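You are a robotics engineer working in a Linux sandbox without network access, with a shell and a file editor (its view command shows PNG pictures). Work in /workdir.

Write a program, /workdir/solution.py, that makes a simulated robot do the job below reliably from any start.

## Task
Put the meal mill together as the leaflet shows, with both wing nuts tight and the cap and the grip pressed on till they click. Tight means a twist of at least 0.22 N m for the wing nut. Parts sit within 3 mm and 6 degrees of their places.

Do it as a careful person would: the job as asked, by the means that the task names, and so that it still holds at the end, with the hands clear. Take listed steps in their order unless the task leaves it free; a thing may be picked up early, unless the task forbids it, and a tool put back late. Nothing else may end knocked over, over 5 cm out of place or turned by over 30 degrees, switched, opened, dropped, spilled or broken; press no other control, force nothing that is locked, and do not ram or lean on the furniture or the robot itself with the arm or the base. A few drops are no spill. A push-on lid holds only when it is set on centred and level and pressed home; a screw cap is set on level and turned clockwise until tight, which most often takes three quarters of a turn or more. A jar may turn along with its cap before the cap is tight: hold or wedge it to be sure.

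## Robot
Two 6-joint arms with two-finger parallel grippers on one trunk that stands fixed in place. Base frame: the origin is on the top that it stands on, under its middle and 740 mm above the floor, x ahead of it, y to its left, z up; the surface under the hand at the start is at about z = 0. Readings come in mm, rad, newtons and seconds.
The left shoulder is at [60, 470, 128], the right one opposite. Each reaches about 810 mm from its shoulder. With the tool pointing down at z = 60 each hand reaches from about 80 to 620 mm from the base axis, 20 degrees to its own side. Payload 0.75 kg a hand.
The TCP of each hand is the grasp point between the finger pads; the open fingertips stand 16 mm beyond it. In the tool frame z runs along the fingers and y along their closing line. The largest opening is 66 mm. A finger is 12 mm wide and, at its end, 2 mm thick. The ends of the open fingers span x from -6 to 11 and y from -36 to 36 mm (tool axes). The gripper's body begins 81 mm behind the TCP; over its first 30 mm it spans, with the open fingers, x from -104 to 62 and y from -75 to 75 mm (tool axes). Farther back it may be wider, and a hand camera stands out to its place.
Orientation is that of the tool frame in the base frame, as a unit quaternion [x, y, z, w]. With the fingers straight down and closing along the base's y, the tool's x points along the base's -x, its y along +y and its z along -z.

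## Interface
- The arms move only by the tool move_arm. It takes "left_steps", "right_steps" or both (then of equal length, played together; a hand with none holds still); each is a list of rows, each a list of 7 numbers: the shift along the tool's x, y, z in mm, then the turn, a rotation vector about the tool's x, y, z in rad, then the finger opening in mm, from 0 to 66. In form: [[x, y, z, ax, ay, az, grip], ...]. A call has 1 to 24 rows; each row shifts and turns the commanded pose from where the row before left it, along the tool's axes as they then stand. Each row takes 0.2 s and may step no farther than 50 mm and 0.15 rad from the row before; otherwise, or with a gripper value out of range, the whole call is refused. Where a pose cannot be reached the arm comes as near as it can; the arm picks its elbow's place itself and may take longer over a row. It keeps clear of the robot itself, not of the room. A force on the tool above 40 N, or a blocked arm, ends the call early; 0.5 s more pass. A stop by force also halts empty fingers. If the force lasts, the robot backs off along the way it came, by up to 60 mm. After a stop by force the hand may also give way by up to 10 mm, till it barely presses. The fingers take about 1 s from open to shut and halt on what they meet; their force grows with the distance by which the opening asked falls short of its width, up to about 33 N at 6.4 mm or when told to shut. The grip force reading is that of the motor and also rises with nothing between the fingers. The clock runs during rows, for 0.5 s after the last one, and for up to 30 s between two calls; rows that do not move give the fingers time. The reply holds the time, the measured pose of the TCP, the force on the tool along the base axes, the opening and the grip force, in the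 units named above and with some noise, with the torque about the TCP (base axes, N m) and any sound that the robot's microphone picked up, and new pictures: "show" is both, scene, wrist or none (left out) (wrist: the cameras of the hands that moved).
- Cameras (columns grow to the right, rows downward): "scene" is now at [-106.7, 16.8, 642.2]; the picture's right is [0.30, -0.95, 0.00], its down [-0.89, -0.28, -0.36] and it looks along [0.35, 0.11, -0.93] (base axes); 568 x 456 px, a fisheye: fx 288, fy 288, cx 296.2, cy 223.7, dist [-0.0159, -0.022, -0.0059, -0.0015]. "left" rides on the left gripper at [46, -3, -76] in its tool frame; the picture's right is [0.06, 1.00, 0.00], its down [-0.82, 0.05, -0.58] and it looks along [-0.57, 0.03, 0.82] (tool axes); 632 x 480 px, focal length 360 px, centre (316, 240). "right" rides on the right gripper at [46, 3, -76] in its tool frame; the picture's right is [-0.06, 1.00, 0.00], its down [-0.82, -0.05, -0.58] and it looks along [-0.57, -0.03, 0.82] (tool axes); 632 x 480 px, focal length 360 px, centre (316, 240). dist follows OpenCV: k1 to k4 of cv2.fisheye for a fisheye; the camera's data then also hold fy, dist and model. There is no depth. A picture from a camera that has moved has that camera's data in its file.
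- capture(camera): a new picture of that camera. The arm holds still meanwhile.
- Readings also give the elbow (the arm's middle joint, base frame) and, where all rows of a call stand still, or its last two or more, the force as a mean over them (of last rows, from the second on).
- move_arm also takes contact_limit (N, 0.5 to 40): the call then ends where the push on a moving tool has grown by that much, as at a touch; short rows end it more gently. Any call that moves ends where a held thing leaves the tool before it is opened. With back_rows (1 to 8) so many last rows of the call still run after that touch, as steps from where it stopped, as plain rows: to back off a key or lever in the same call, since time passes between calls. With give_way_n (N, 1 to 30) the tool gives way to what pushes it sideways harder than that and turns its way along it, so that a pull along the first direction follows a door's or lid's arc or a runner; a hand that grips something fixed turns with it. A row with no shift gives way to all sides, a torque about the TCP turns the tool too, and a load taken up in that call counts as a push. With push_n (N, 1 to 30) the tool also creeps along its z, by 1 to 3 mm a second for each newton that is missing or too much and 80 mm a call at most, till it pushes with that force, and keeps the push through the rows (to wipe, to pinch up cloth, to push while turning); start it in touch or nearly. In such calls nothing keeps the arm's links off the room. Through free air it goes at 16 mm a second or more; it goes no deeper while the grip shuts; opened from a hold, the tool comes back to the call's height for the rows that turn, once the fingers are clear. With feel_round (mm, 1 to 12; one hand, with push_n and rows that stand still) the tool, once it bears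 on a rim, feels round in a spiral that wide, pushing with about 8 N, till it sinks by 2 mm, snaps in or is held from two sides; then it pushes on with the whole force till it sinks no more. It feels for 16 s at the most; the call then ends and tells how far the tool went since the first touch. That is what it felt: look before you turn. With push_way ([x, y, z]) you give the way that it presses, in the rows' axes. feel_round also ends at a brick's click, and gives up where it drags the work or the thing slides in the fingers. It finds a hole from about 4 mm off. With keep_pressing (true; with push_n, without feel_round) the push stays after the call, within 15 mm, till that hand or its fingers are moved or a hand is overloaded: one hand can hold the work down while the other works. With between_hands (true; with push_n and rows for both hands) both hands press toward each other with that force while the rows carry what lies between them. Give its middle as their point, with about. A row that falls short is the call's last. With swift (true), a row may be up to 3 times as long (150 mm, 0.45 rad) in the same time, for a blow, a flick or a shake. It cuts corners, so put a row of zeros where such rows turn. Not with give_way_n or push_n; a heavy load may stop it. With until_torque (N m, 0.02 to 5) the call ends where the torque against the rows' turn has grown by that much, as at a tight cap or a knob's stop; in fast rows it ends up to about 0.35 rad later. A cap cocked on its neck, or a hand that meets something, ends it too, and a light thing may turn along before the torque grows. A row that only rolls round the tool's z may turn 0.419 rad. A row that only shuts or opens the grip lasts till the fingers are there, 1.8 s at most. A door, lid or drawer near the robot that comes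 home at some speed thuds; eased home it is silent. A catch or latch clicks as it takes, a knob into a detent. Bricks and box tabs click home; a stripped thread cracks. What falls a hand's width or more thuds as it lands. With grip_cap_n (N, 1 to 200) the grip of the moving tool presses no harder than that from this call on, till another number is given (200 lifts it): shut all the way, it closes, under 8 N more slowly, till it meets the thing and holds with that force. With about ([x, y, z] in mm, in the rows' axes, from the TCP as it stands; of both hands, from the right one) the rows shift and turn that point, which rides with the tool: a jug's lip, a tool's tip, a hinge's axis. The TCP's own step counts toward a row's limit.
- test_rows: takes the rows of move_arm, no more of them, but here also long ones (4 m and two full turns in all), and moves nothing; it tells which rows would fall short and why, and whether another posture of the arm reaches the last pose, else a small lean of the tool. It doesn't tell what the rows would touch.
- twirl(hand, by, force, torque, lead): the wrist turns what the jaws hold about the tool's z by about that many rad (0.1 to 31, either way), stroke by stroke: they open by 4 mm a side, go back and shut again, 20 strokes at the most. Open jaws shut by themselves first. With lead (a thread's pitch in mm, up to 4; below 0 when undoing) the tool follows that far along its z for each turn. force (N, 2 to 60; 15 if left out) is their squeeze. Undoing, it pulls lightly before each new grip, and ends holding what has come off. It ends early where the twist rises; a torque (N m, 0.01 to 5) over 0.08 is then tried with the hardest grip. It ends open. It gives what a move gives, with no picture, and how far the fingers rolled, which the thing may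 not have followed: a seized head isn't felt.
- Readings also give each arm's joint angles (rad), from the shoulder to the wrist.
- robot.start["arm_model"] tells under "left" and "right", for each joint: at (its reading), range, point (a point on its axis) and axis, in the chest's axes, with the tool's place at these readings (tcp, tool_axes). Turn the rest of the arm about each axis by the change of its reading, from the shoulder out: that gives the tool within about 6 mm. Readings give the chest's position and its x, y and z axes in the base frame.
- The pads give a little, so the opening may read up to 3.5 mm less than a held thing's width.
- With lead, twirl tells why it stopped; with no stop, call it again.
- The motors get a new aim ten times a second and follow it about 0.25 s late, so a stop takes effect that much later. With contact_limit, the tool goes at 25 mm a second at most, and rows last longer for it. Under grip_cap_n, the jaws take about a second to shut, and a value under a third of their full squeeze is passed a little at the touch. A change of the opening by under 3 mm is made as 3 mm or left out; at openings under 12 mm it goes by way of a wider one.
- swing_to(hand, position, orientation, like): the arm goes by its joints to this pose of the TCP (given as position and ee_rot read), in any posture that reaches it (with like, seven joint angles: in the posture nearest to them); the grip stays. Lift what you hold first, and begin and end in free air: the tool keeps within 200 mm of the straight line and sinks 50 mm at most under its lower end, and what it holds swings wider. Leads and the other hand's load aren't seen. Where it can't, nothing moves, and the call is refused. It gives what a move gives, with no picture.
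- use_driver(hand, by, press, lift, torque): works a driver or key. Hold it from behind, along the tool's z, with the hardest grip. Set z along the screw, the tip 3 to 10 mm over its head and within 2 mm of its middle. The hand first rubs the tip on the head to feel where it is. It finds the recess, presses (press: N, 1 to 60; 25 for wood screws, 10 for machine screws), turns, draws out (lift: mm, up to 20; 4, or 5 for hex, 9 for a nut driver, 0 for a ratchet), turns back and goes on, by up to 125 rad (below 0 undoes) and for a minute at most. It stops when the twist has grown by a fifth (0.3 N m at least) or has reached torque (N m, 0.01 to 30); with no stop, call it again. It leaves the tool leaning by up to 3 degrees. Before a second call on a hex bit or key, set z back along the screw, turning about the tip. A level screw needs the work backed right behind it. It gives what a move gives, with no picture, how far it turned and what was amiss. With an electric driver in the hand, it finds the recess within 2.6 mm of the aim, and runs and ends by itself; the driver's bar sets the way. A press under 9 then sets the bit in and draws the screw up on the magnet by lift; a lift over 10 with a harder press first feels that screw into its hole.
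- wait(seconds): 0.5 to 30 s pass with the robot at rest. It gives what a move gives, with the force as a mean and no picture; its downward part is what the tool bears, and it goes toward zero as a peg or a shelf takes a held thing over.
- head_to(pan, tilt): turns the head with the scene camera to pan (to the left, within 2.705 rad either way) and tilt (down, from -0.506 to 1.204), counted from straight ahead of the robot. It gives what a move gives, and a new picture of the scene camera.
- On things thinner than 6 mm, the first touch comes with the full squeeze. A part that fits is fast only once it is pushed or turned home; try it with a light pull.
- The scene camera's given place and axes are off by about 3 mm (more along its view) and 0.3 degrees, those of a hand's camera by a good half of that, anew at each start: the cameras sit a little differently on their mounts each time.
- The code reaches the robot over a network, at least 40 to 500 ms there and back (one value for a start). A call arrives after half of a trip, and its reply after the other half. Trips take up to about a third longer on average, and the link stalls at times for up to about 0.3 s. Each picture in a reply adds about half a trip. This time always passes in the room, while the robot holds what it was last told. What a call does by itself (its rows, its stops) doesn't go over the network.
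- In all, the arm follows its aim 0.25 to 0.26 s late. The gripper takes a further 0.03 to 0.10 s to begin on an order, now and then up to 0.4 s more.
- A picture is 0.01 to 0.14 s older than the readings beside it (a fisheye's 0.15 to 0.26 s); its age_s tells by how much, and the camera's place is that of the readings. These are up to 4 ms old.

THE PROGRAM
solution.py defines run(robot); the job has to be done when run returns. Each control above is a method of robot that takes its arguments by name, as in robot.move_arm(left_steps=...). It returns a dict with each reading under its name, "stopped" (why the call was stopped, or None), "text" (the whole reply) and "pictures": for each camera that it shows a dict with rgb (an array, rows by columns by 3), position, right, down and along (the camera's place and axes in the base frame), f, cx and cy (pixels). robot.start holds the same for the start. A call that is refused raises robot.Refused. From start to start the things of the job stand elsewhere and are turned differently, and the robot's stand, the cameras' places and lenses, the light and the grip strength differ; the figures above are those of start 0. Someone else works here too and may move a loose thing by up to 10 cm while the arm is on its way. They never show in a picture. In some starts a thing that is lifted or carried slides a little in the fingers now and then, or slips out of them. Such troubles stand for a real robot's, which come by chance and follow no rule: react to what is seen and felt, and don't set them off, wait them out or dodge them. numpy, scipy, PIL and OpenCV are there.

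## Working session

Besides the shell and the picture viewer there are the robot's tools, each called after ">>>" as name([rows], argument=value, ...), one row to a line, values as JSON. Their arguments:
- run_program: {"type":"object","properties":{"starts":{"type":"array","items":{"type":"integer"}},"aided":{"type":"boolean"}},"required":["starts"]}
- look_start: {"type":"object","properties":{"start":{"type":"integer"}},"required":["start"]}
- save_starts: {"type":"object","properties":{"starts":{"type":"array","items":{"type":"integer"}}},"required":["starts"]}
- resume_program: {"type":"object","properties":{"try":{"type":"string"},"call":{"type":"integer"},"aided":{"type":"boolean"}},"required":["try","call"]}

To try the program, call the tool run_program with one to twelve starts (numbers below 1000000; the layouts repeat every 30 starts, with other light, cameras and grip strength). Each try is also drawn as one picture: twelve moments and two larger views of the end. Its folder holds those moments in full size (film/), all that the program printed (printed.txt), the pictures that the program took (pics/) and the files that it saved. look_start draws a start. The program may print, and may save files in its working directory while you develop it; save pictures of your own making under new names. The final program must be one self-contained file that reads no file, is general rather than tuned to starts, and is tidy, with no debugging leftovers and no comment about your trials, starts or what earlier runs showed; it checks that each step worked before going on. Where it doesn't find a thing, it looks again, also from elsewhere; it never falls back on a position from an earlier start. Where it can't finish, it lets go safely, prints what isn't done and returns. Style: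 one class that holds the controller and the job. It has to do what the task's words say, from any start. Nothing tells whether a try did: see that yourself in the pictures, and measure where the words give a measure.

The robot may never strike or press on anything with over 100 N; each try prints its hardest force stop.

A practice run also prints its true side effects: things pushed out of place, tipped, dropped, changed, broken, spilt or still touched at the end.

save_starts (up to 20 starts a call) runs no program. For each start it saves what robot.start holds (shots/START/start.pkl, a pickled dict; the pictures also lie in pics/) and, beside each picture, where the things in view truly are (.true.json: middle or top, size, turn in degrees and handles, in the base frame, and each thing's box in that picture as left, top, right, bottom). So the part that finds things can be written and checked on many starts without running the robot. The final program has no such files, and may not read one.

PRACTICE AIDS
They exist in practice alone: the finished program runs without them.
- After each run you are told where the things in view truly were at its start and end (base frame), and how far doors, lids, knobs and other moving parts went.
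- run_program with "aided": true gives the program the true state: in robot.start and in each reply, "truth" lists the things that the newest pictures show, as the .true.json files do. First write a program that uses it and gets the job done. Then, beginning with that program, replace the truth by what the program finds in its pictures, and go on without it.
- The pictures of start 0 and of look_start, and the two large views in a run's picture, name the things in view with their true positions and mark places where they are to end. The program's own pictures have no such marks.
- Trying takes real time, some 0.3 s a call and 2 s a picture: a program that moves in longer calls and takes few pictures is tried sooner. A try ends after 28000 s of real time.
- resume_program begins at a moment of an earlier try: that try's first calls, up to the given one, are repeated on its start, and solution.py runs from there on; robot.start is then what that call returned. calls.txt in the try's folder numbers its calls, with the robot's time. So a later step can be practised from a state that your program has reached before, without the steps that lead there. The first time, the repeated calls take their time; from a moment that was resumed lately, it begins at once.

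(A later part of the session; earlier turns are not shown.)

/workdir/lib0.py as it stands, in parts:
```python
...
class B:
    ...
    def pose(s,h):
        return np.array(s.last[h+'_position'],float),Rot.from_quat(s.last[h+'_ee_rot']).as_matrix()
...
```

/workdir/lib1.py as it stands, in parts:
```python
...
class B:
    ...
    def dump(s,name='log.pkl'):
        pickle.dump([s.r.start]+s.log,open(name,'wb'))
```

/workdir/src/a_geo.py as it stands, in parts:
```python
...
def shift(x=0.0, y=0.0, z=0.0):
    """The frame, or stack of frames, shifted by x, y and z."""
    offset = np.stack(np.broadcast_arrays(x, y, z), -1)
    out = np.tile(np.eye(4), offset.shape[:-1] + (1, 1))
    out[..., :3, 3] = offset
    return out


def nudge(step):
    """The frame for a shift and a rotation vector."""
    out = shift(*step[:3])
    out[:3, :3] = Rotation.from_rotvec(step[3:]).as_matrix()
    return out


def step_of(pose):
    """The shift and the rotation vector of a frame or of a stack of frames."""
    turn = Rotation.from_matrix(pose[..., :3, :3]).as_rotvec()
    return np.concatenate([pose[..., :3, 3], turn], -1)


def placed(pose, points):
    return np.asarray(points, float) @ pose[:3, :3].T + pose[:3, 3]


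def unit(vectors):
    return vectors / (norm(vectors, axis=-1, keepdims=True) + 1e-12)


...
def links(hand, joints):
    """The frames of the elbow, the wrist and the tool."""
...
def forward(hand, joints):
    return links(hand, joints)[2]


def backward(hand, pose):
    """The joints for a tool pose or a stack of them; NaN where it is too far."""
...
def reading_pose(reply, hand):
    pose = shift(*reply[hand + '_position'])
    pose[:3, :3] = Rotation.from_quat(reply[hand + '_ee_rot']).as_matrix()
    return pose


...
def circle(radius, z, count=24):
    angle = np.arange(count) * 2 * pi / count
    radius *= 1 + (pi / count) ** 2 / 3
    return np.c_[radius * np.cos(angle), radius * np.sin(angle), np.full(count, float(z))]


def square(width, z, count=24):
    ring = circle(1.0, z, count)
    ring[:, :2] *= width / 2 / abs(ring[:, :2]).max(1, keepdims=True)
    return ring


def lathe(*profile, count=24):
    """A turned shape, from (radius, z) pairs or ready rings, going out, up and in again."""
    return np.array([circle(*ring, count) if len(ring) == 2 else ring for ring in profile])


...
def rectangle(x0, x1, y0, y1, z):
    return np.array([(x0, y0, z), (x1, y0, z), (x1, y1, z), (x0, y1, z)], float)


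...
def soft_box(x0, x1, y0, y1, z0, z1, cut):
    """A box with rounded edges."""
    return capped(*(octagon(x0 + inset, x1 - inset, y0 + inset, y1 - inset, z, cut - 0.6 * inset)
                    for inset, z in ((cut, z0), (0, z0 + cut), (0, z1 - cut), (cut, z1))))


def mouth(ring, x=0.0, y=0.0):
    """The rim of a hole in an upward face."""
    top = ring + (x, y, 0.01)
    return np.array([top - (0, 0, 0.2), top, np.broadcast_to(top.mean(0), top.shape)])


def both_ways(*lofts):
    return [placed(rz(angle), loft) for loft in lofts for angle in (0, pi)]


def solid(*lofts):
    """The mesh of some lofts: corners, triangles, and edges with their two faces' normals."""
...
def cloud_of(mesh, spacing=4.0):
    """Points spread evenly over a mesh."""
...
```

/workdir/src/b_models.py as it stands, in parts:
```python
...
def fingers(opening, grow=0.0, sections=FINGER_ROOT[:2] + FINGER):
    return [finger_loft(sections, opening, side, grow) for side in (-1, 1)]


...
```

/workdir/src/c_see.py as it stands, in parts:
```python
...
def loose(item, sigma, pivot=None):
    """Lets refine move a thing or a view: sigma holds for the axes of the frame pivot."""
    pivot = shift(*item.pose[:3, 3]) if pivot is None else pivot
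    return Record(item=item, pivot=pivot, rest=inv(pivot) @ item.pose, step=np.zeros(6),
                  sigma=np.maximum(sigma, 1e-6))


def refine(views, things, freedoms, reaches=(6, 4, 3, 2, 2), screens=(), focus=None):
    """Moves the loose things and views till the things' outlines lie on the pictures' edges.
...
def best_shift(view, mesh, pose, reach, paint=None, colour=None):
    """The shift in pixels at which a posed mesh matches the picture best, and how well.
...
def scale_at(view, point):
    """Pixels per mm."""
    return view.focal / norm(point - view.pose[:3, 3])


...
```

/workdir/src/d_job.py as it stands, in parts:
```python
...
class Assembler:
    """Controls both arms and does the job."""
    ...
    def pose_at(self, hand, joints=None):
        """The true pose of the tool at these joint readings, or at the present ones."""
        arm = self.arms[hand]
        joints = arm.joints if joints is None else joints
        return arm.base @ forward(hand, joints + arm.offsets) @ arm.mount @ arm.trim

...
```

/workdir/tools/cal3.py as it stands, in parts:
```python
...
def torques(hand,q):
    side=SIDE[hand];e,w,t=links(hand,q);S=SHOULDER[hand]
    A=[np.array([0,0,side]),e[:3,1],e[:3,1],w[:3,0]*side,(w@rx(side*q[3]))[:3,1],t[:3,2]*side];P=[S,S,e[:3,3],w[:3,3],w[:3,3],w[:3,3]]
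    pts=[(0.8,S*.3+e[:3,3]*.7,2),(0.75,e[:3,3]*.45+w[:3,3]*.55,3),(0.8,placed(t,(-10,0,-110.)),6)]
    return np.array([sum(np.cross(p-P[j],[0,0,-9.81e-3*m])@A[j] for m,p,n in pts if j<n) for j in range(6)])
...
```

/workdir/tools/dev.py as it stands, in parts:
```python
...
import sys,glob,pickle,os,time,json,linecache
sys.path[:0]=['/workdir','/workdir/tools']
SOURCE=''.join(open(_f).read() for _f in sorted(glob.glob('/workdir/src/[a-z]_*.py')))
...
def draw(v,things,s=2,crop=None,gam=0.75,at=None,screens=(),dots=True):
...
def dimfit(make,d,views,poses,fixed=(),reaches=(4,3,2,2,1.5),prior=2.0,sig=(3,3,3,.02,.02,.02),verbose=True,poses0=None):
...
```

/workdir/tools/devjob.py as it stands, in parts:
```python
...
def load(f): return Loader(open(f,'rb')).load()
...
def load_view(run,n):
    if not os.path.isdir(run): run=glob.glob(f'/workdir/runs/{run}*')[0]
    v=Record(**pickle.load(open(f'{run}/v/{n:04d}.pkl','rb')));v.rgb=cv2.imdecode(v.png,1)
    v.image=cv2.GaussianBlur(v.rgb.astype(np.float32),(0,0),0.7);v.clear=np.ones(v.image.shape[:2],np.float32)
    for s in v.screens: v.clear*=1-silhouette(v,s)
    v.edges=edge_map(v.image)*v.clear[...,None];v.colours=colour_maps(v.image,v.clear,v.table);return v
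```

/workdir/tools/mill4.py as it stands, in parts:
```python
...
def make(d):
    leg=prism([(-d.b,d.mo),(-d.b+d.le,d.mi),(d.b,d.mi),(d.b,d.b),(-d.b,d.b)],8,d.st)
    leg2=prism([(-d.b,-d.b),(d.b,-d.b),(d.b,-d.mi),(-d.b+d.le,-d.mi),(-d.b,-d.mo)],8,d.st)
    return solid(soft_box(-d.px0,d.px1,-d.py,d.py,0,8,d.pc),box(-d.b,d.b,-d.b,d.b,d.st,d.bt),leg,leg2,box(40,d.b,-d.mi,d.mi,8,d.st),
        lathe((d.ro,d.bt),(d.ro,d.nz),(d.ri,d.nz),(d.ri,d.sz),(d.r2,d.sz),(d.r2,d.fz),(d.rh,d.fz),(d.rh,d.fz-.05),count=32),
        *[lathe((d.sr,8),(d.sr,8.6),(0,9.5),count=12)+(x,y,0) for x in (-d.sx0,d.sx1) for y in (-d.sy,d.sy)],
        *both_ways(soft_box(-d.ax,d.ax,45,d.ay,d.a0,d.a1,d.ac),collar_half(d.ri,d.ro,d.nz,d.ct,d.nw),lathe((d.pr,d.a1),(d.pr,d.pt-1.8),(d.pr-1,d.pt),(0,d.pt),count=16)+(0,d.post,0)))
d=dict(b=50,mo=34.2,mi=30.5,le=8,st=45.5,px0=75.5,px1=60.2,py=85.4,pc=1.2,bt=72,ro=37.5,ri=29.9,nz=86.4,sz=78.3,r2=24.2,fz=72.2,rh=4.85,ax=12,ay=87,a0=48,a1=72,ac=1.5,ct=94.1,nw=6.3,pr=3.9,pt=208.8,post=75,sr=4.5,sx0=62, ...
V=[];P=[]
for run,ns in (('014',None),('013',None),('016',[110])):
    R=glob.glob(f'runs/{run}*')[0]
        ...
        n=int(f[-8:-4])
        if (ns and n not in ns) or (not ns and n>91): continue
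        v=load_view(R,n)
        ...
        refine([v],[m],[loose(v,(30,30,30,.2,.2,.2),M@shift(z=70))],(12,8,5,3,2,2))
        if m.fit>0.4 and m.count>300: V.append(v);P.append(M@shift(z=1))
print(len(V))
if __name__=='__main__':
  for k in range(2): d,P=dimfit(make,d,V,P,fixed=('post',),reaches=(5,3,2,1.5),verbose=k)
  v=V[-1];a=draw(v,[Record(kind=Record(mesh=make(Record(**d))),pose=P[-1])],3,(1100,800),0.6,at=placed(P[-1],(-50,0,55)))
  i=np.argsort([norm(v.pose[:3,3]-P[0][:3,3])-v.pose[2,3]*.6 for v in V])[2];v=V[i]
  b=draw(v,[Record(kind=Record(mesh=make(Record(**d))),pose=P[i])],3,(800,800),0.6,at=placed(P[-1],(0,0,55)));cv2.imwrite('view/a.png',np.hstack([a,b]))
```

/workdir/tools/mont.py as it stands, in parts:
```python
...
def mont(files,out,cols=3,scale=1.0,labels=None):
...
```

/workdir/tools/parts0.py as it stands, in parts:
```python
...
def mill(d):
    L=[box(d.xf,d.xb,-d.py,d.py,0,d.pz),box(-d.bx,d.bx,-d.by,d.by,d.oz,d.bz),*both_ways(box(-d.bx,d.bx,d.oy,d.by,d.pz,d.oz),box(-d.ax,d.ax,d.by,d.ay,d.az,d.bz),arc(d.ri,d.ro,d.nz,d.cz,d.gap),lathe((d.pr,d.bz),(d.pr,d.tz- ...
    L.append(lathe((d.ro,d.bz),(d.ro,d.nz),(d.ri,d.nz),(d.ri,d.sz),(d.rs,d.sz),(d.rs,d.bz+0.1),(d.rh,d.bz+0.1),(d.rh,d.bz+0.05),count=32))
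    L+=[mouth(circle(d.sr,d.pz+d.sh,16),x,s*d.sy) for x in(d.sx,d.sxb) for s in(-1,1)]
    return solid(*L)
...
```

```bash
cd /workdir && cat > tools/cal4.py <<'E'
from devjob import *
def gather(run,ck='end'):
    run=glob.glob(f'/workdir/runs/{run}*')[0]
    if os.path.exists(run+'/obs4.pkl'): return pickle.load(open(run+'/obs4.pkl','rb'))
    S=load(run+f'/ck_{ck}.pkl')['state'];mill=S['mill'];O=[];calls=pickle.load(open(run+'/calls.pkl','rb'))
    for f in sorted(glob.glob(run+'/v/*.pkl')):
        v=load_view(run,int(f[-8:-4]))
        if v.camera=='scene' or v.tag not in('cal','survey','big'): continue
        v.pose=P0=Assembler.pose_at(Record(arms=S['arms']),v.camera,v.joints)@inv(S['arms'][v.camera].trim)@S['arms'][v.camera].lens
        off,_=best_shift(v,mill.kind.mesh,mill.pose,30,mill.kind.mesh,v.colours['red'])
        v.pose=v.pose@nudge([0,0,0,off[1]/v.focal,-off[0]/v.focal,0])
        refine([v],[mill],[loose(v,(30,30,30,.2,.2,.2),mill.pose@shift(z=70))],(10,7,5,3,2,2))
        c=[c for c in calls if c['n']<v.n][-1]
        if mill.fit>0.5 and mill.count>300: O.append(dict(h=v.camera,q=v.joints,seen=inv(v.pose)@mill.pose,tag=v.tag,n=v.n,count=mill.count,fit=mill.fit,lens=S['arms'][v.camera].lens,way=c['way'][v.camera],M=mill.pose,aim=backward(v.camera,c['aim'][v.camera]),e0=step_of(inv(mill.pose@shift(z=70))@P0@inv(v.pose)@mill.pose@shift(z=70))))
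    pickle.dump(O,open(run+'/obs4.pkl','wb'));return O
if __name__=='__main__':
    for r in sys.argv[1:]:
        O=gather(r);print(len(O),np.sqrt(np.mean([o['e0']**2 for o in O],0))*[1,1,1,1e3,1e3,1e3])
E
python tools/cal4.py 019 018; python - <<'E'
import sys;sys.path[:0]=['/workdir/tools']
from devjob import *
R=pickle.load(open(glob.glob('/workdir/runs/019*')[0]+'/self.pkl','rb'))
im=np.full((700,1400,3),255,np.uint8)
for q,t in R:
    if 'its end' in t: continue
    e,w,T=links('right',q);W=w[:3,3]-SHOULDER['right'];bad='meet' in t;c=(0,0,255) if bad else (0,160,0)
    cv2.circle(im,(int(np.hypot(*W[:2])*2),int(550-W[2]*2)),3,c,-1)
    cv2.circle(im,(int(700+(q[2]-2.1)*700),int(700-q[4]*300)),3,c,-1)
for x in range(0,350,50): cv2.putText(im,str(x),(x*2,690),0,.4,0)
for z in range(-50,300,50): cv2.putText(im,str(z),(0,550-2*z),0,.4,0)
for x in np.arange(2.1,3.1,.1): cv2.putText(im,'%.1f'%x,(int(700+(x-2.1)*700),690),0,.4,0)
cv2.imwrite('view/a.png',cv2.resize(im,None,fx=.75,fy=.75,interpolation=cv2.INTER_AREA))
E
```

```text
87 [1.04 1.58 1.41 3.99 4.17 2.84]
19 [0.33 1.12 0.55 4.36 2.22 1.8 ]
```

View /workdir/view/a.png

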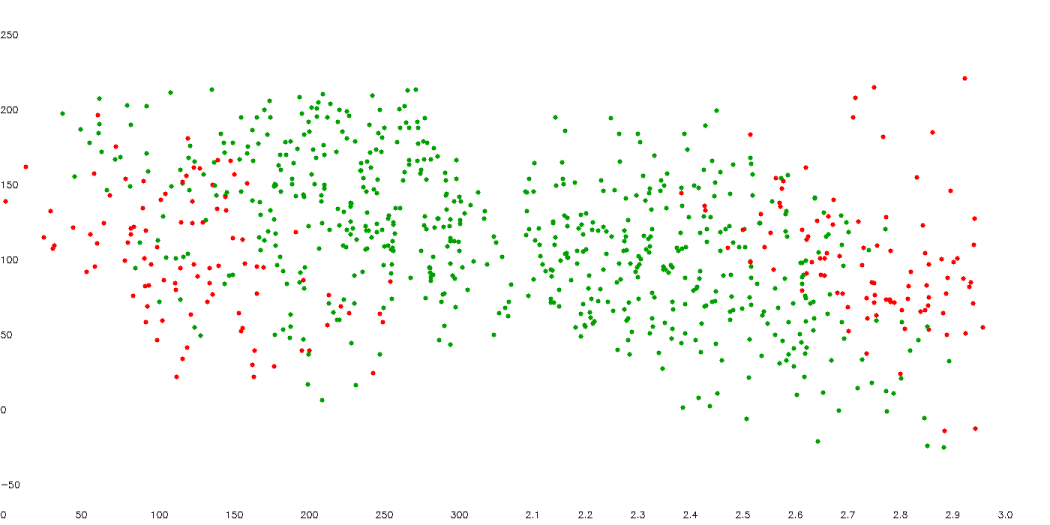

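```bash
cd /workdir && python - <<'E'
import sys;sys.path[:0]=['/workdir/tools']
from devjob import *
R=[(q,'meet' in t) for q,t in pickle.load(open(glob.glob('/workdir/runs/019*')[0]+'/self.pkl','rb')) if 'its end' not in t]
S=SHOULDER['right'];F=[]
def seg(P,a,b):
    s=np.clip((P-a)@(b-a)/norm(b-a)**2,0,1);return norm(P-a-s[:,None]*(b-a),axis=1).min()
H=cloud_of(solid(*HAND_BODY,*fingers(40)),8)
for q,bad in R:
    e,w,T=links('right',q);P=placed(T,H);u=shift(*S)@rz(q[0])@ry(q[1]);top=placed(u,(0,0,300.))
    F.append([bad,seg(P,S*(1,1,0),S),seg(P,S,top),seg(P,S,e[:3,3]),cKDTree(PEDESTAL+S*(1,1,0)).query(P)[0].min(),q[2]])
F=np.array(F);b=F[:,0]>0
for j in (1,2,3,4): print(j,'bad',np.percentile(F[b,j],[50,75,90,95,100]),'good',np.percentile(F[~b,j],[0,2,5,10,20]))
for a in (70,85,100,110,120):
  print(a,[(c,int(((F[b,1]>a)&(F[b,2]>c)).sum()),int((~((F[~b,1]>a)&(F[~b,2]>c))).sum())) for c in (60,75,90,100,110,120)])
E
cat > tools/cal5.py <<'E'
from cal4 import *
from cal3 import torques
def chain(h,q,g):
    "forward kinematics with a small frame error before each joint"
    s=SIDE[h];D=[nudge(e*[1,1,1,1e-3,1e-3,1e-3]) for e in g]
    T=shift(*SHOULDER[h])@D[0]@rz(s*q[:,0])@D[1]@ry(q[:,1]+ELBOW_BEND)@shift(z=UPPER_ARM)@D[2]@ry(q[:,2]-ELBOW_BEND-pi/2)@shift(x=FOREARM)@D[3]
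    return T@rx(s*q[:,3])@D[4]@ry(q[:,4])@D[5]@rx(s*q[:,5])@ry(pi/2)@shift(z=HAND_LENGTH)
SD=dict(off=12,mount=4,base=3,flex=6,lash=3,fric=3,gain=4,sin=4,cos=4,g1=2,g2=2,g3=2,g4=2,g5=2,sin2=3,cos2=3,lag=.2)
def fit(O,terms,train):
    h=O[0]['h'];q0=np.array([o['q'] for o in O]);tau=np.array([torques(h,q) for q in q0]);way=np.array([o['way'] for o in O]);mid=shift(z=70)
    seen=np.array([o['lens']@o['seen']@mid for o in O]);Mi=inv(O[0]['M']@mid);sc=np.array([1,1,1,1e-3,1e-3,1e-3]);lag=np.array([o['aim']-o['q'] for o in O])*1e3
    def errs(x):
        A=dict(zip(terms,x.reshape(-1,6)));g=lambda k:A.get(k,np.zeros(6))
        q=q0+1e-3*(g('off')+g('flex')*tau+g('gain')*q0+g('lash')*np.tanh(tau/.03)+g('fric')*way+g('sin')*np.sin(q0)+g('cos')*np.cos(q0)+g('sin2')*np.sin(2*q0)+g('cos2')*np.cos(2*q0)+g('lag')*lag)
        return step_of(Mi@chain(h,q,[g(k) for k in('base','g1','g2','g3','g4','g5')])@nudge(g('mount')*sc)@seen)*(1,1,1,200,200,200),A
    w=np.repeat([.4/SD[t] for t in terms],6)
    s=least_squares(lambda x:np.r_[errs(x)[0][train].ravel(),w*x],np.zeros(len(w)),loss='soft_l1')
    return errs(s.x)
if __name__=='__main__':
  OO=gather('018')+gather('019')
  for h in SIDE:
    O=[o for o in OO if o['h']==h];n=len(O);B=['off','mount','base']
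    for ex in ([],['flex'],['lash'],['fric'],['gain'],['sin','cos'],['g1','g2','g3','g4','g5'],['flex','lash','fric'],['flex','lash','fric','sin','cos'],['flex','lash','fric','sin','cos','sin2','cos2','g1','g2','g3','g4','g5']):
        terms=B+ex;R=[]
        for k in range(4): r,A=fit(O,terms,np.arange(n)%4!=k);R.append(r[k::4])
        r,A=fit(O,terms,np.arange(n));print(h,n,' '.join(ex),'train',np.sqrt((r**2).mean(0)),'cv',np.sqrt((np.concatenate(R)**2).mean(0)))
        if len(ex)==5 and 'flex' in ex: print('    ',' '.join('%s%s'%(t,np.round(A[t],1)) for t in terms))
E
python tools/cal5.py
```

```text
1 bad [ 55.42  74.35  95.69 110.33 120.73] good [ 35.22  57.46  69.76  80.94 103.2 ]
2 bad [ 56.71  74.77 101.07 107.95 130.16] good [ 32.7   57.53  69.26  80.94 103.13]
3 bad [ 56.59  74.7   96.69 104.78 130.16] good [ 28.84  56.87  67.49  78.61 102.04]
4 bad [ 1.85  8.29 22.58 28.39 39.45] good [ 0.44  1.36  7.19 14.56 36.46]
70 [(60, 31, 16), (75, 23, 25), (90, 15, 43), (100, 10, 59), (110, 4, 73), (120, 3, 93)]
85 [(60, 17, 37), (75, 17, 37), (90, 15, 43), (100, 10, 59), (110, 4, 73), (120, 3, 93)]
100 [(60, 9, 56), (75, 9, 56), (90, 9, 56), (100, 9, 59), (110, 4, 73), (120, 3, 93)]
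110 [(60, 5, 72), (75, 5, 72), (90, 5, 72), (100, 5, 73), (110, 3, 73), (120, 3, 93)]
120 [(60, 1, 94), (75, 1, 94), (90, 1, 94), (100, 1, 94), (110, 1, 94), (120, 1, 94)]
left 53  train [0.98 1.5  0.92 0.88 0.63 0.63] cv [1.06 1.56 0.95 0.89 0.64 0.65]
left 53 flex train [1.02 1.48 0.88 0.84 0.63 0.6 ] cv [1.12 1.55 0.9  0.86 0.65 0.62]
left 53 lash train [1.03 1.44 0.89 0.85 0.59 0.6 ] cv [1.13 1.51 0.93 0.87 0.62 0.64]
left 53 fric train [0.99 1.48 0.9  0.88 0.63 0.61] cv [1.15 1.61 1.   0.88 0.65 0.65]
left 53 gain train [0.8  1.11 0.72 0.83 0.67 0.68] cv [0.91 1.2  0.77 0.86 0.68 0.72]
left 53 sin cos train [0.74 1.12 0.69 0.86 0.66 0.7 ] cv [0.88 1.22 0.74 0.89 0.67 0.74]
left 53 g1 g2 g3 g4 g5 train [0.54 0.82 0.64 0.89 0.65 0.62] cv [0.64 0.91 0.72 0.9  0.66 0.64]
left 53 flex lash fric train [0.98 1.43 0.85 0.83 0.61 0.58] cv [1.18 1.56 0.95 0.84 0.64 0.63]
left 53 flex lash fric sin cos train [0.71 1.07 0.65 0.88 0.64 0.68] cv [0.97 1.22 0.76 0.9  0.66 0.74]
     off[-21.1  12.  -13.5  79.8   5.7 -16.8] mount[ 1.3 -2.7  0.1  2.  -4.7  1.7] base[ 0.8  7.4  0.3 -3.3 -7.2  1.1] flex[-0.   0.9 -1.1 -1.3  4.4 -1.6] lash[ 0.   0.7 -0.8 -0.6 -0.7 -2.1] fric[-0.1 -0.2 -0.5  0.3 -0.1 -0.4] sin[ 0.2  1.2 -0.1  0.5  3.3  1.1] cos[ -1.2   3.4 -12.5  -2.3  -5.6  -0.1]
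left 53 flex lash fric sin cos sin2 cos2 g1 g2 g3 g4 g5 train [0.41 0.73 0.55 0.82 0.6  0.6 ] cv [0.66 0.89 0.72 0.82 0.62 0.69]
right 53  train [0.78 1.   0.8  0.58 0.55 0.34] cv [0.83 1.05 0.85 0.6  0.57 0.34]
right 53 flex train [0.79 1.   0.77 0.57 0.54 0.32] cv [0.88 1.04 0.83 0.59 0.56 0.33]
right 53 lash train [0.76 1.01 0.8  0.57 0.55 0.31] cv [0.82 1.06 0.84 0.59 0.57 0.32]
right 53 fric train [0.76 1.   0.77 0.59 0.56 0.34] cv [0.85 1.08 0.86 0.6  0.59 0.35]
right 53 gain train [0.72 0.9  0.71 0.58 0.56 0.38] cv [0.83 0.96 0.75 0.61 0.6  0.41]
right 53 sin cos train [0.78 0.89 0.69 0.55 0.55 0.36] cv [0.89 0.97 0.78 0.59 0.59 0.38]
right 53 g1 g2 g3 g4 g5 train [0.38 0.5  0.58 0.58 0.56 0.33] cv [0.45 0.58 0.64 0.6  0.57 0.34]
right 53 flex lash fric train [0.75 0.97 0.73 0.57 0.55 0.32] cv [0.88 1.06 0.86 0.6  0.57 0.35]
right 53 flex lash fric sin cos train [0.7  0.8  0.65 0.57 0.56 0.35] cv [0.88 0.93 0.82 0.63 0.6  0.42]
     off[ -5.2   0.8   0.2  12.7  -5.9 -21.7] mount[ 3.  -0.6 -1.6  1.1 -4.5 -2. ] base[-0.3 -2.6  0.3  7.2 -2.9 -0.3] flex[ 0.   0.7 -1.6 15.8  3.2  0.3] lash[ 0.   0.   0.  -1.   0.6 -1.8] fric[ 0.2  0.   0.2  0.1  0.1 -0.1] sin[ 1.8  2.5 -0.5  7.2  7.   0.8] cos[-2.8  3.2 -6.4 -2.5 -3.1  0.9]
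right 53 flex lash fric sin cos sin2 cos2 g1 g2 g3 g4 g5 train [0.33 0.45 0.45 0.45 0.42 0.32] cv [0.49 0.57 0.54 0.48 0.47 0.38]
```

```bash
cd /workdir && cat > tools/cal6.py <<'E'
from cal5 import *
OO=gather('018')+gather('019')
for h in SIDE:
    O=[o for o in OO if o['h']==h];n=len(O);terms=['off','mount','base','g1','g2','g3','g4','g5']
    r,A=fit(O,terms,np.arange(n));print(h,' '.join('%s%s'%(t,np.round(A[t],1)) for t in terms))
    D=np.array([o['seen'][:3,3]+o['seen'][:3,2]*70 for o in O]);d=norm(D,axis=1)
    Rc=np.array([o['seen'][:3,:3] for o in O]);rc=np.c_[np.einsum('nij,nj->ni',Rc,r[:,:3]),np.einsum('nij,nj->ni',Rc,r[:,3:])]
    print(' cam-frame rms',np.sqrt((rc**2).mean(0)),'mean',rc.mean(0));
    X=np.c_[np.ones(n),d/300-1,D[:,:2]/D[:,2:]]
    print(np.linalg.lstsq(X,rc,rcond=None)[0])
    for lo,hi in((0,250),(250,330),(330,420),(420,900)): k=(d>lo)&(d<=hi);print('  d',lo,k.sum(),np.sqrt((r[k]**2).mean(0)),r[k].mean(0))
E
python tools/cal6.py
```

```text
left off[-21.1   8.5  -1.7  75.    5.5 -18. ] mount[ 0.1 -2.5  3.7  2.3 -3.2  1.7] base[-1.2 11.  -0.9 -8.  -9.3  1.1] g1[-0.5 -0.6 -0.4 -2.1  0.2  0.5] g2[ 0.9 -0.6  4.8  0.4 -0.   1.7] g3[ 2.2 -0.6 -0.8 -0.8 -0.3  0.1] g4[ 2.2  0.4  0.4 -0.8  0.2 -0.3] g5[0.9 0.4 0.3 0.4 0.2 0.5]
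 cam-frame rms [0.42 0.45 1.   1.01 0.61 0.45] mean [-0.    0.02 -0.02  0.13 -0.09 -0.03]
[[-0.04 -0.31 -0.29  0.24  0.17 -0.16]
 [ 0.1   0.68  0.78 -0.88 -0.71  0.28]
 [-0.92  0.59 -1.82 -1.84  1.25  0.75]
 [-0.24 -1.86 -0.74 -2.93  0.89 -0.65]]
  d 0 4 [0.26 0.41 0.5  1.33 1.52 0.51] [-0.03 -0.29 -0.45  0.26  0.77 -0.13]
  d 250 10 [0.49 0.24 0.52 0.45 0.33 0.45] [-0.28 -0.1  -0.08 -0.03 -0.01  0.24]
  d 330 20 [0.54 0.85 0.68 0.69 0.51 0.6 ] [ 0.03  0.35  0.34  0.15 -0.03  0.32]
  d 420 19 [0.61 1.02 0.69 1.11 0.59 0.73] [ 0.16 -0.16 -0.17 -0.42 -0.04 -0.45]
right off[ -6.7   1.   -0.5  10.9  -0.4 -21.9] mount[ 2.  -0.7  1.4  1.2 -4.6 -2. ] base[-3.4 -7.1 -0.4  6.  -1.7 -0.4] g1[ 0.4  0.3 -0.2  0.8  0.  -0.2] g2[ 0.1  0.3  3.6 -0.8 -0.   0. ] g3[1.6 0.3 0.2 0.3 0.1 1.1] g4[ 1.6  0.  -0.4  0.3 -0.  -0.5] g5[ 0.3  0.   1.  -0.5 -0.  -1.3]
 cam-frame rms [0.3  0.51 0.61 0.65 0.44 0.38] mean [-0.    0.03 -0.01  0.2   0.01  0.01]
[[ 0.01 -0.33 -0.07  0.03  0.01  0.03]
 [-0.04  1.13  0.22  0.38  0.06  0.07]
 [-1.69  0.02 -0.86 -1.11 -1.29 -0.27]
 [ 0.31 -0.91  0.12 -1.37  0.58  0.99]]
  d 0 9 [0.31 0.35 0.52 0.66 0.49 0.15] [-0.01  0.07 -0.42 -0.17 -0.08  0.09]
  d 250 8 [0.32 0.41 0.33 0.7  0.56 0.54] [-0.01 -0.   -0.21  0.28 -0.09 -0.31]
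  d 330 13 [0.27 0.41 0.34 0.65 0.53 0.27] [-0.14 -0.3   0.23  0.11 -0.07  0.07]
  d 420 23 [0.46 0.62 0.74 0.44 0.6  0.32] [ 0.1   0.13  0.17 -0.16  0.13  0.01]
```

```bash
cd /workdir && cat > tools/cal7.py <<'E'
from cal5 import *
def fit2(OO,terms,verbose=True,scale=True):
    D={h:[o for o in OO if o['h']==h] for h in SIDE};sc=np.array([1,1,1,1e-3,1e-3,1e-3]);mid=shift(z=70);nt=len(terms)
    P={h:(np.array([o['q'] for o in O]),np.array([torques(h,o['q']) for o in O]),np.array([o['way'] for o in O]),np.array([o['seen']@mid for o in O]),O[0]['lens']) for h,O in D.items()}
    def errs(x):
        s=1+x[0]*1e-3*scale;Mi=inv(shift(x[1],x[2],x[3])@OO[0]['M']@rz(x[4]*1e-3)@shift(z=70*s));R=[];AA=[]
        for k,h in enumerate(SIDE):
            q0,tau,way,seen,lens=P[h];seen=seen.copy();seen[:,:3,3]*=s
            A=dict(zip(terms,x[5:].reshape(2,nt,6)[k]));g=lambda k:A.get(k,np.zeros(6));AA.append(A)
            q=q0+1e-3*(g('off')+g('flex')*tau+g('gain')*q0+g('lash')*np.tanh(tau/.03)+g('fric')*way+g('sin')*np.sin(q0)+g('cos')*np.cos(q0))
            R.append(step_of(Mi@chain(h,q,[g(k) for k in('base','g1','g2','g3','g4','g5')])@nudge(g('mount')*sc)@lens@seen)*(1,1,1,100,100,100))
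        return np.concatenate(R),AA
    w=np.r_[.01,.01,.01,.1,.01,np.tile(np.repeat([.4/(SD[t]*(3 if t=='off' else 1)) for t in terms],6),2)]
    s=least_squares(lambda x:np.r_[errs(x)[0].ravel(),w*x],np.zeros(len(w)),loss='soft_l1');r,AA=errs(s.x)
    print(' '.join(terms),'scale,mill',s.x[:5],'rms',np.sqrt((r**2).mean(0)))
    if verbose:
        for A in AA: print('    ',' '.join('%s%s'%(t,np.round(A[t],1)) for t in terms))
if __name__=='__main__':
    OO=gather('018')+gather('019');print(OO[0]['M'][:2,3])
    for ex in ([],['base'],['flex'],['lash'],['fric'],['gain'],['sin','cos'],['flex','lash','base']): fit2(OO,['off','mount']+ex,len(ex)in(0,3) or ex==['flex'])
    OO=gather('014',0);print(OO[0]['M'][:2,3]);fit2(OO,['off','mount'])
E
python tools/cal7.py
```

```text
[341.08 -32.32]
off mount scale,mill [-15.37   0.63  -0.07   1.3    0.92] rms [0.6  0.75 0.73 0.52 0.48 0.35]
     off[-31.3   5.4  -6.   76.5   8.2 -25.1] mount[ 0.2 -1.9  2.2  0.5 -6.5  0.3]
     off[ -8.4  -2.2  -1.   10.5  -0.8 -24.8] mount[ 0.9 -1.1  1.1  1.2 -4.8 -0.3]
off mount base scale,mill [-13.95  -1.72  -0.33   2.4    2.52] rms [0.47 0.71 0.58 0.41 0.37 0.25]
off mount flex scale,mill [-16.31  -0.12  -0.28   4.78   0.42] rms [0.61 0.73 0.61 0.42 0.43 0.3 ]
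     off[-30.    3.6  -7.5  77.1   8.3 -24.7] mount[-0.3 -2.  -0.1  0.3 -3.9  0.3] flex[  0.   -0.1   0.7 -11.1 -11.4 -14.8]
     off[ -7.3  -5.5   9.5  10.5  -0.4 -23.6] mount[ 0.8 -1.  -1.   0.7 -3.7 -0.3] flex[ 0.   0.1 -2.7 -7.7 -5.4 -7.5]
off mount lash scale,mill [-15.34   0.83  -0.26   2.46   0.51] rms [0.62 0.68 0.69 0.48 0.44 0.32]
off mount fric scale,mill [-15.73   0.48  -0.12   1.52   0.89] rms [0.62 0.73 0.72 0.51 0.47 0.34]
off mount gain scale,mill [-18.17  -0.28  -1.38   3.48  -0.21] rms [0.64 0.67 0.65 0.45 0.42 0.32]
off mount sin cos scale,mill [-17.61  -0.26  -1.45   3.44  -0.29] rms [0.64 0.68 0.6  0.46 0.41 0.31]
off mount flex lash base scale,mill [-14.51  -1.63  -0.47   2.79   2.  ] rms [0.45 0.69 0.56 0.38 0.34 0.25]
     off[-24.8  10.6  -7.8  77.2   6.6 -18.7] mount[-0.6 -2.5  1.   2.2 -2.7  0.2] flex[-0.  -0.1  0.7 -1.7 -3.3 -0.4] lash[ 0.   0.1 -0.1 -0.7 -0.8 -2.8] base[ 0.2  2.3 -1.7 -5.5 -8.1  0.2]
     off[ -3.1  -0.    8.5  10.4  -2.1 -23. ] mount[ 0.7 -0.8  0.4  1.1 -3.5 -0.3] flex[-0.  -0.  -2.4  0.4 -0.6 -0.6] lash[-0.  -0.   0.1 -0.3  0.2 -2.6] base[-0.2 -2.3  0.2  4.5 -1.  -0. ]
[342.29 -28.5 ]
off mount scale,mill [-10.96   0.89   0.37  -0.26  -3.75] rms [0.41 0.52 0.46 0.39 0.48 0.17]
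     off[-13.5   1.2   8.8  11.6   3.1   2.4] mount[-1.6  0.5 -0.4 -0.8 -3.5 -0. ]
     off[-3.   1.8 -7.7 17.2 -5.9 16.3] mount[-0.6 -0.1  0.2 -2.6 -2.7  0.2]
```

```bash
cd /workdir && python - <<'E'
s=open('tools/mill4.py').read()
s=s.replace("lathe((d.ro,d.bt),(d.ro,d.nz),(d.ri,d.nz),","lathe((d.ro,d.bt),(d.ro,d.ct),(d.ri,d.ct),").replace("collar_half(d.ri,d.ro,d.nz,d.ct,d.nw)","mouth(rectangle(d.ri-.3,d.ro-.3,-d.nw,d.nw,d.ct))")
s=s.replace("d.b,-d.b,d.b,d.st,d.bt),leg,leg2","d.b,-d.b,d.b,d.st,d.bt),leg[:-1],leg2[:-1]").replace("soft_box(-d.px0,d.px1,-d.py,d.py,0,8,d.pc)","box(-d.px0,d.px1,-d.py,d.py,d.z0,8)")
i=s.index('d=dict(');j=s.index('V=[]')
s=s[:i]+"""d=dict(b=50.2,mo=34,mi=30.8,le=8,st=47,px0=74.8,px1=59.8,py=84.8,z0=0,bt=73.8,ro=37.6,ri=29.5,sz=81,r2=23.9,fz=74.6,rh=4.7,ax=12.2,ay=87,a0=50.2,a1=73.7,ac=1.6,ct=96,nw=6,pr=3.85,pt=210,post=75,sr=5,sx0=58.6,sx1=44.4,sy=70.6)
d={k:x*74/75 for k,x in d.items()}
"""+s[j:]
s=s.replace("(('014',None),('013',None),('016',[110]))","(('014',None),('019',None),('016',[110]))").replace("(not ns and n>91)","(run=='014' and n>91)")
s=s.replace("V.append(v);P.append(M@shift(z=1))","C=inv(v.pose)@M;C[:3,3]*=74/75;V.append(v);P.append(v.pose@C)").replace("fixed=('post',)","fixed=('post','ac','le')").replace("range(2)","range(1,2)")
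s=s[:s.index("  v=V[-1]")]
open('tools/mill4.py','w').write(s)
E
python tools/mill4.py | head -2; cat > tools/stiff.py <<'E'
from devjob import *
def jac(h,q):
    T=forward(h,q);J=[]
    for e in np.eye(6)*1e-5:
        U=forward(h,q+e);J.append(np.r_[(U[:3,3]-T[:3,3])*1e-3,Rotation.from_matrix(U[:3,:3]@T[:3,:3].T).as_rotvec()]/1e-5)
    return np.array(J).T
from cal3 import torques
for run in sys.argv[1:]:
  C=pickle.load(open(glob.glob(f'runs/{run}*')[0]+'/calls.pkl','rb'))
  for h in SIDE:
    X=[];Y=[];G=[]
    for c in C:
        r=c['reply']
        if c['name']!='move_arm' or r['stopped'] or h+'_steps' not in c['args'] or 'as far' in r['text'] or len(c['args'][h+'_steps'])==24: continue
        if run=='018' and 105<c['n']<138: continue
        q=backward(h,reading_pose(r,h));X.append(backward(h,c['aim'][h])-q);Y.append(jac(h,q).T@np.r_[r[h+'_wrist_force'],r[h+'_moment']]);G.append(torques(h,q))
    X,Y,G=map(np.array,(X,Y,G));out=[]
    for j in range(6):
        A=np.c_[X[:,j],G[:,j],np.ones(len(X))];s=least_squares(lambda p:A@p-Y[:,j],np.zeros(3),loss='cauchy',f_scale=.1);out.append([*s.x,np.median(abs(s.fun)),Y[:,j].std()])
    print(run,h,len(X));print(np.array(out).T)
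E
python tools/stiff.py 018 014
```

```text
109
b=49.58(0.01) mo=33.56(0.04) mi=30.66(0.06) st=46.76(0.05) px0=73.79(0.03) px1=58.78(0.03) py=83.63(0.02) z0=0.47(0.04) bt=73.36(0.04) ro=36.94(0.01) ri=29.09(0.02) sz=80.12(0.05) r2=23.56(0.03) fz=74.22(0.06) rh=4.58(0.04) ax=12.59(0.02) ay=86.11(0.03) a0=49.05(0.06) a1=72.24(0.05) ct=95.15(0.04) nw=5.93(0.03) pr=3.83(0.01) pt=207.83(0.07) sr=5.04(0.03) sx0=57.88(0.05) sx1=43.67(0.06) sy=69.61(0.04)
018 left 21
[[-16.32  12.64  -3.61  13.89  -4.92  -7.33]
 [  0.5    0.03   4.11   0.86  -2.81  -1.19]
 [  0.12   0.03 -12.85   0.07  -0.5    0.02]
 [  0.15   0.27   1.29   0.09   1.62   0.03]
 [  0.36   0.54   1.89   0.17   1.43   0.09]]
018 right 128
[[ 3.99  0.16 -0.48 -8.29  2.94 -1.23]
 [-3.69  0.01 -0.14 -0.61 -0.9  -3.49]
 [-0.04 -0.15 -0.47 -0.04 -0.12 -0.  ]
 [ 0.27  0.62  1.18  0.16  0.53  0.06]
 [ 0.67  2.43  2.11  0.7   1.18  0.08]]
014 left 19
[[-29.32  11.91 -12.34  28.52  13.87  -5.95]
 [ 11.41   0.08  -1.11   1.47  -1.64  -1.54]
 [  0.02  -0.02   2.38   0.13  -0.43   0.01]
 [  0.13   0.22   1.27   0.05   0.64   0.02]
 [  0.49   0.63   1.68   0.18   1.3    0.06]]
014 right 62
[[  -6.07   21.19 -172.78    3.21  141.71   -7.7 ]
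 [  -1.97    0.08   -0.48    0.79    3.11   -0.6 ]
 [  -0.04   -0.09   -0.35    0.06   -1.      0.02]
 [   0.18    0.55    0.75    0.13    1.28    0.04]
 [   0.43    1.07    2.29    0.22    1.69    0.08]]
```

```bash
cd /workdir && cat > tools/df.py <<'E'
"dimension fits on logged close views"
from devjob import *
def sq(w,z): return square(w,z)
M={'worm':(lambda d:solid(lathe(sq(d.s,0),(d.r,0),(d.r,d.h),sq(d.s,d.h),sq(d.s,0))),dict(r=10.6,h=32,s=10.5),('h',)),
'cone burr':(lambda d:solid(lathe(sq(d.s,0),(d.r,0),(d.t,d.h),sq(d.s,d.h),sq(d.s,0))),dict(r=20.8,t=12.7,h=34,s=11),('h',)),
'shaft':(lambda d:solid(lathe((0,0),(3,0),(d.f,2),(d.f,d.a),(8,d.a),(8,d.b),sq(d.s,d.b),sq(d.s,d.c),(d.r,d.e),(d.r,d.g),sq(d.u,d.g),sq(d.u,d.i),(d.p,d.j),(d.p,d.k),(d.q,196),(0,196))),dict(f=4.2,a=22,b=28,s=10,c=91,r=5,e=97,g=166,u=7,i=179,p=3,j=183,k=193,q=1.5),()),
'ring burr':(lambda d:solid(lathe((d.i,0),(d.r,0),(d.r,d.h),(d.t,d.h),(d.i,0),count=32),*both_ways(box(-d.w,d.w,28,d.l,d.a,d.b))),dict(i=23.5,t=23.5,r=29,h=28,w=4.8,l=36,a=8.4,b=17.7),('r',)),
}
def go(name,specs,sig=(2,2,2,.02,.02,.03),s=3,crop=380):
    make,d,fx=M[name];V=[];P=[]
    for run,ns in specs:
        for n in ns:
            v=load_view(run,n);c=[p for k,p,_ in v.after if k==name];c.sort(key=lambda p:norm(unit(placed(inv(v.pose),placed(p,KINDS[name].middle)))[:2]))
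            t=Record(kind=Record(mesh=make(Record(**d))),pose=c[0]);off,_=best_shift(v,t.kind.mesh,t.pose,12);m=placed(t.pose,KINDS[name].middle)
            t.pose=shift(*(v.pose[:3,:2]@off/scale_at(v,m)))@t.pose
            refine([v],[t],[loose(t,(8,8,8,.05,.05,.1),shift(*m))],(8,6,4,3,2));V.append(v);P.append(t.pose)
    for k in range(2): d,P=dimfit(make,d,V,P,fixed=fx,sig=sig,verbose=k)
    return [draw(v,[Record(kind=Record(mesh=make(Record(**d))),pose=p)],s,crop) for v,p in zip(V,P)]
if __name__=='__main__':
    a=go('worm',[('018',[205,208,213,219,226])],s=2.3,crop=370)
    b=go('cone burr',[('018',[143,148,180,187,188])],s=2.3,crop=370)
    c=go('shaft',[('018',[79,84,89,95,101,188,220]),('014',[74,80,87,91]),('016',[110]),('019',range(81,260,6) if 0 else [])],s=1.5,crop=370)
    mont(a+b+c[:5],'view/a.png',5)
E
python tools/df.py
```

```text
r=10.89(0.04) s=10.12(0.15)
fit [0.72 0.66 0.64 0.56 0.57]
r=20.87(0.11) t=12.66(0.09) s=10.67(0.08)
fit [0.58 0.69 0.68 0.7  0.68]
f=3.78(0.65) a=26.00(0.92) b=27.33(0.90) s=10.09(0.07) c=91.87(1.05) r=4.95(0.04) e=96.52(1.17) g=166.12(0.22) u=7.14(0.06) i=178.07(0.22) p=2.88(0.03) j=184.43(0.27) k=193.15(0.12) q=1.44(0.03)
fit [0.62 0.58 0.54 0.53 0.55 0.57 0.58 0.65 0.58 0.53 0.54 0.73]
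```

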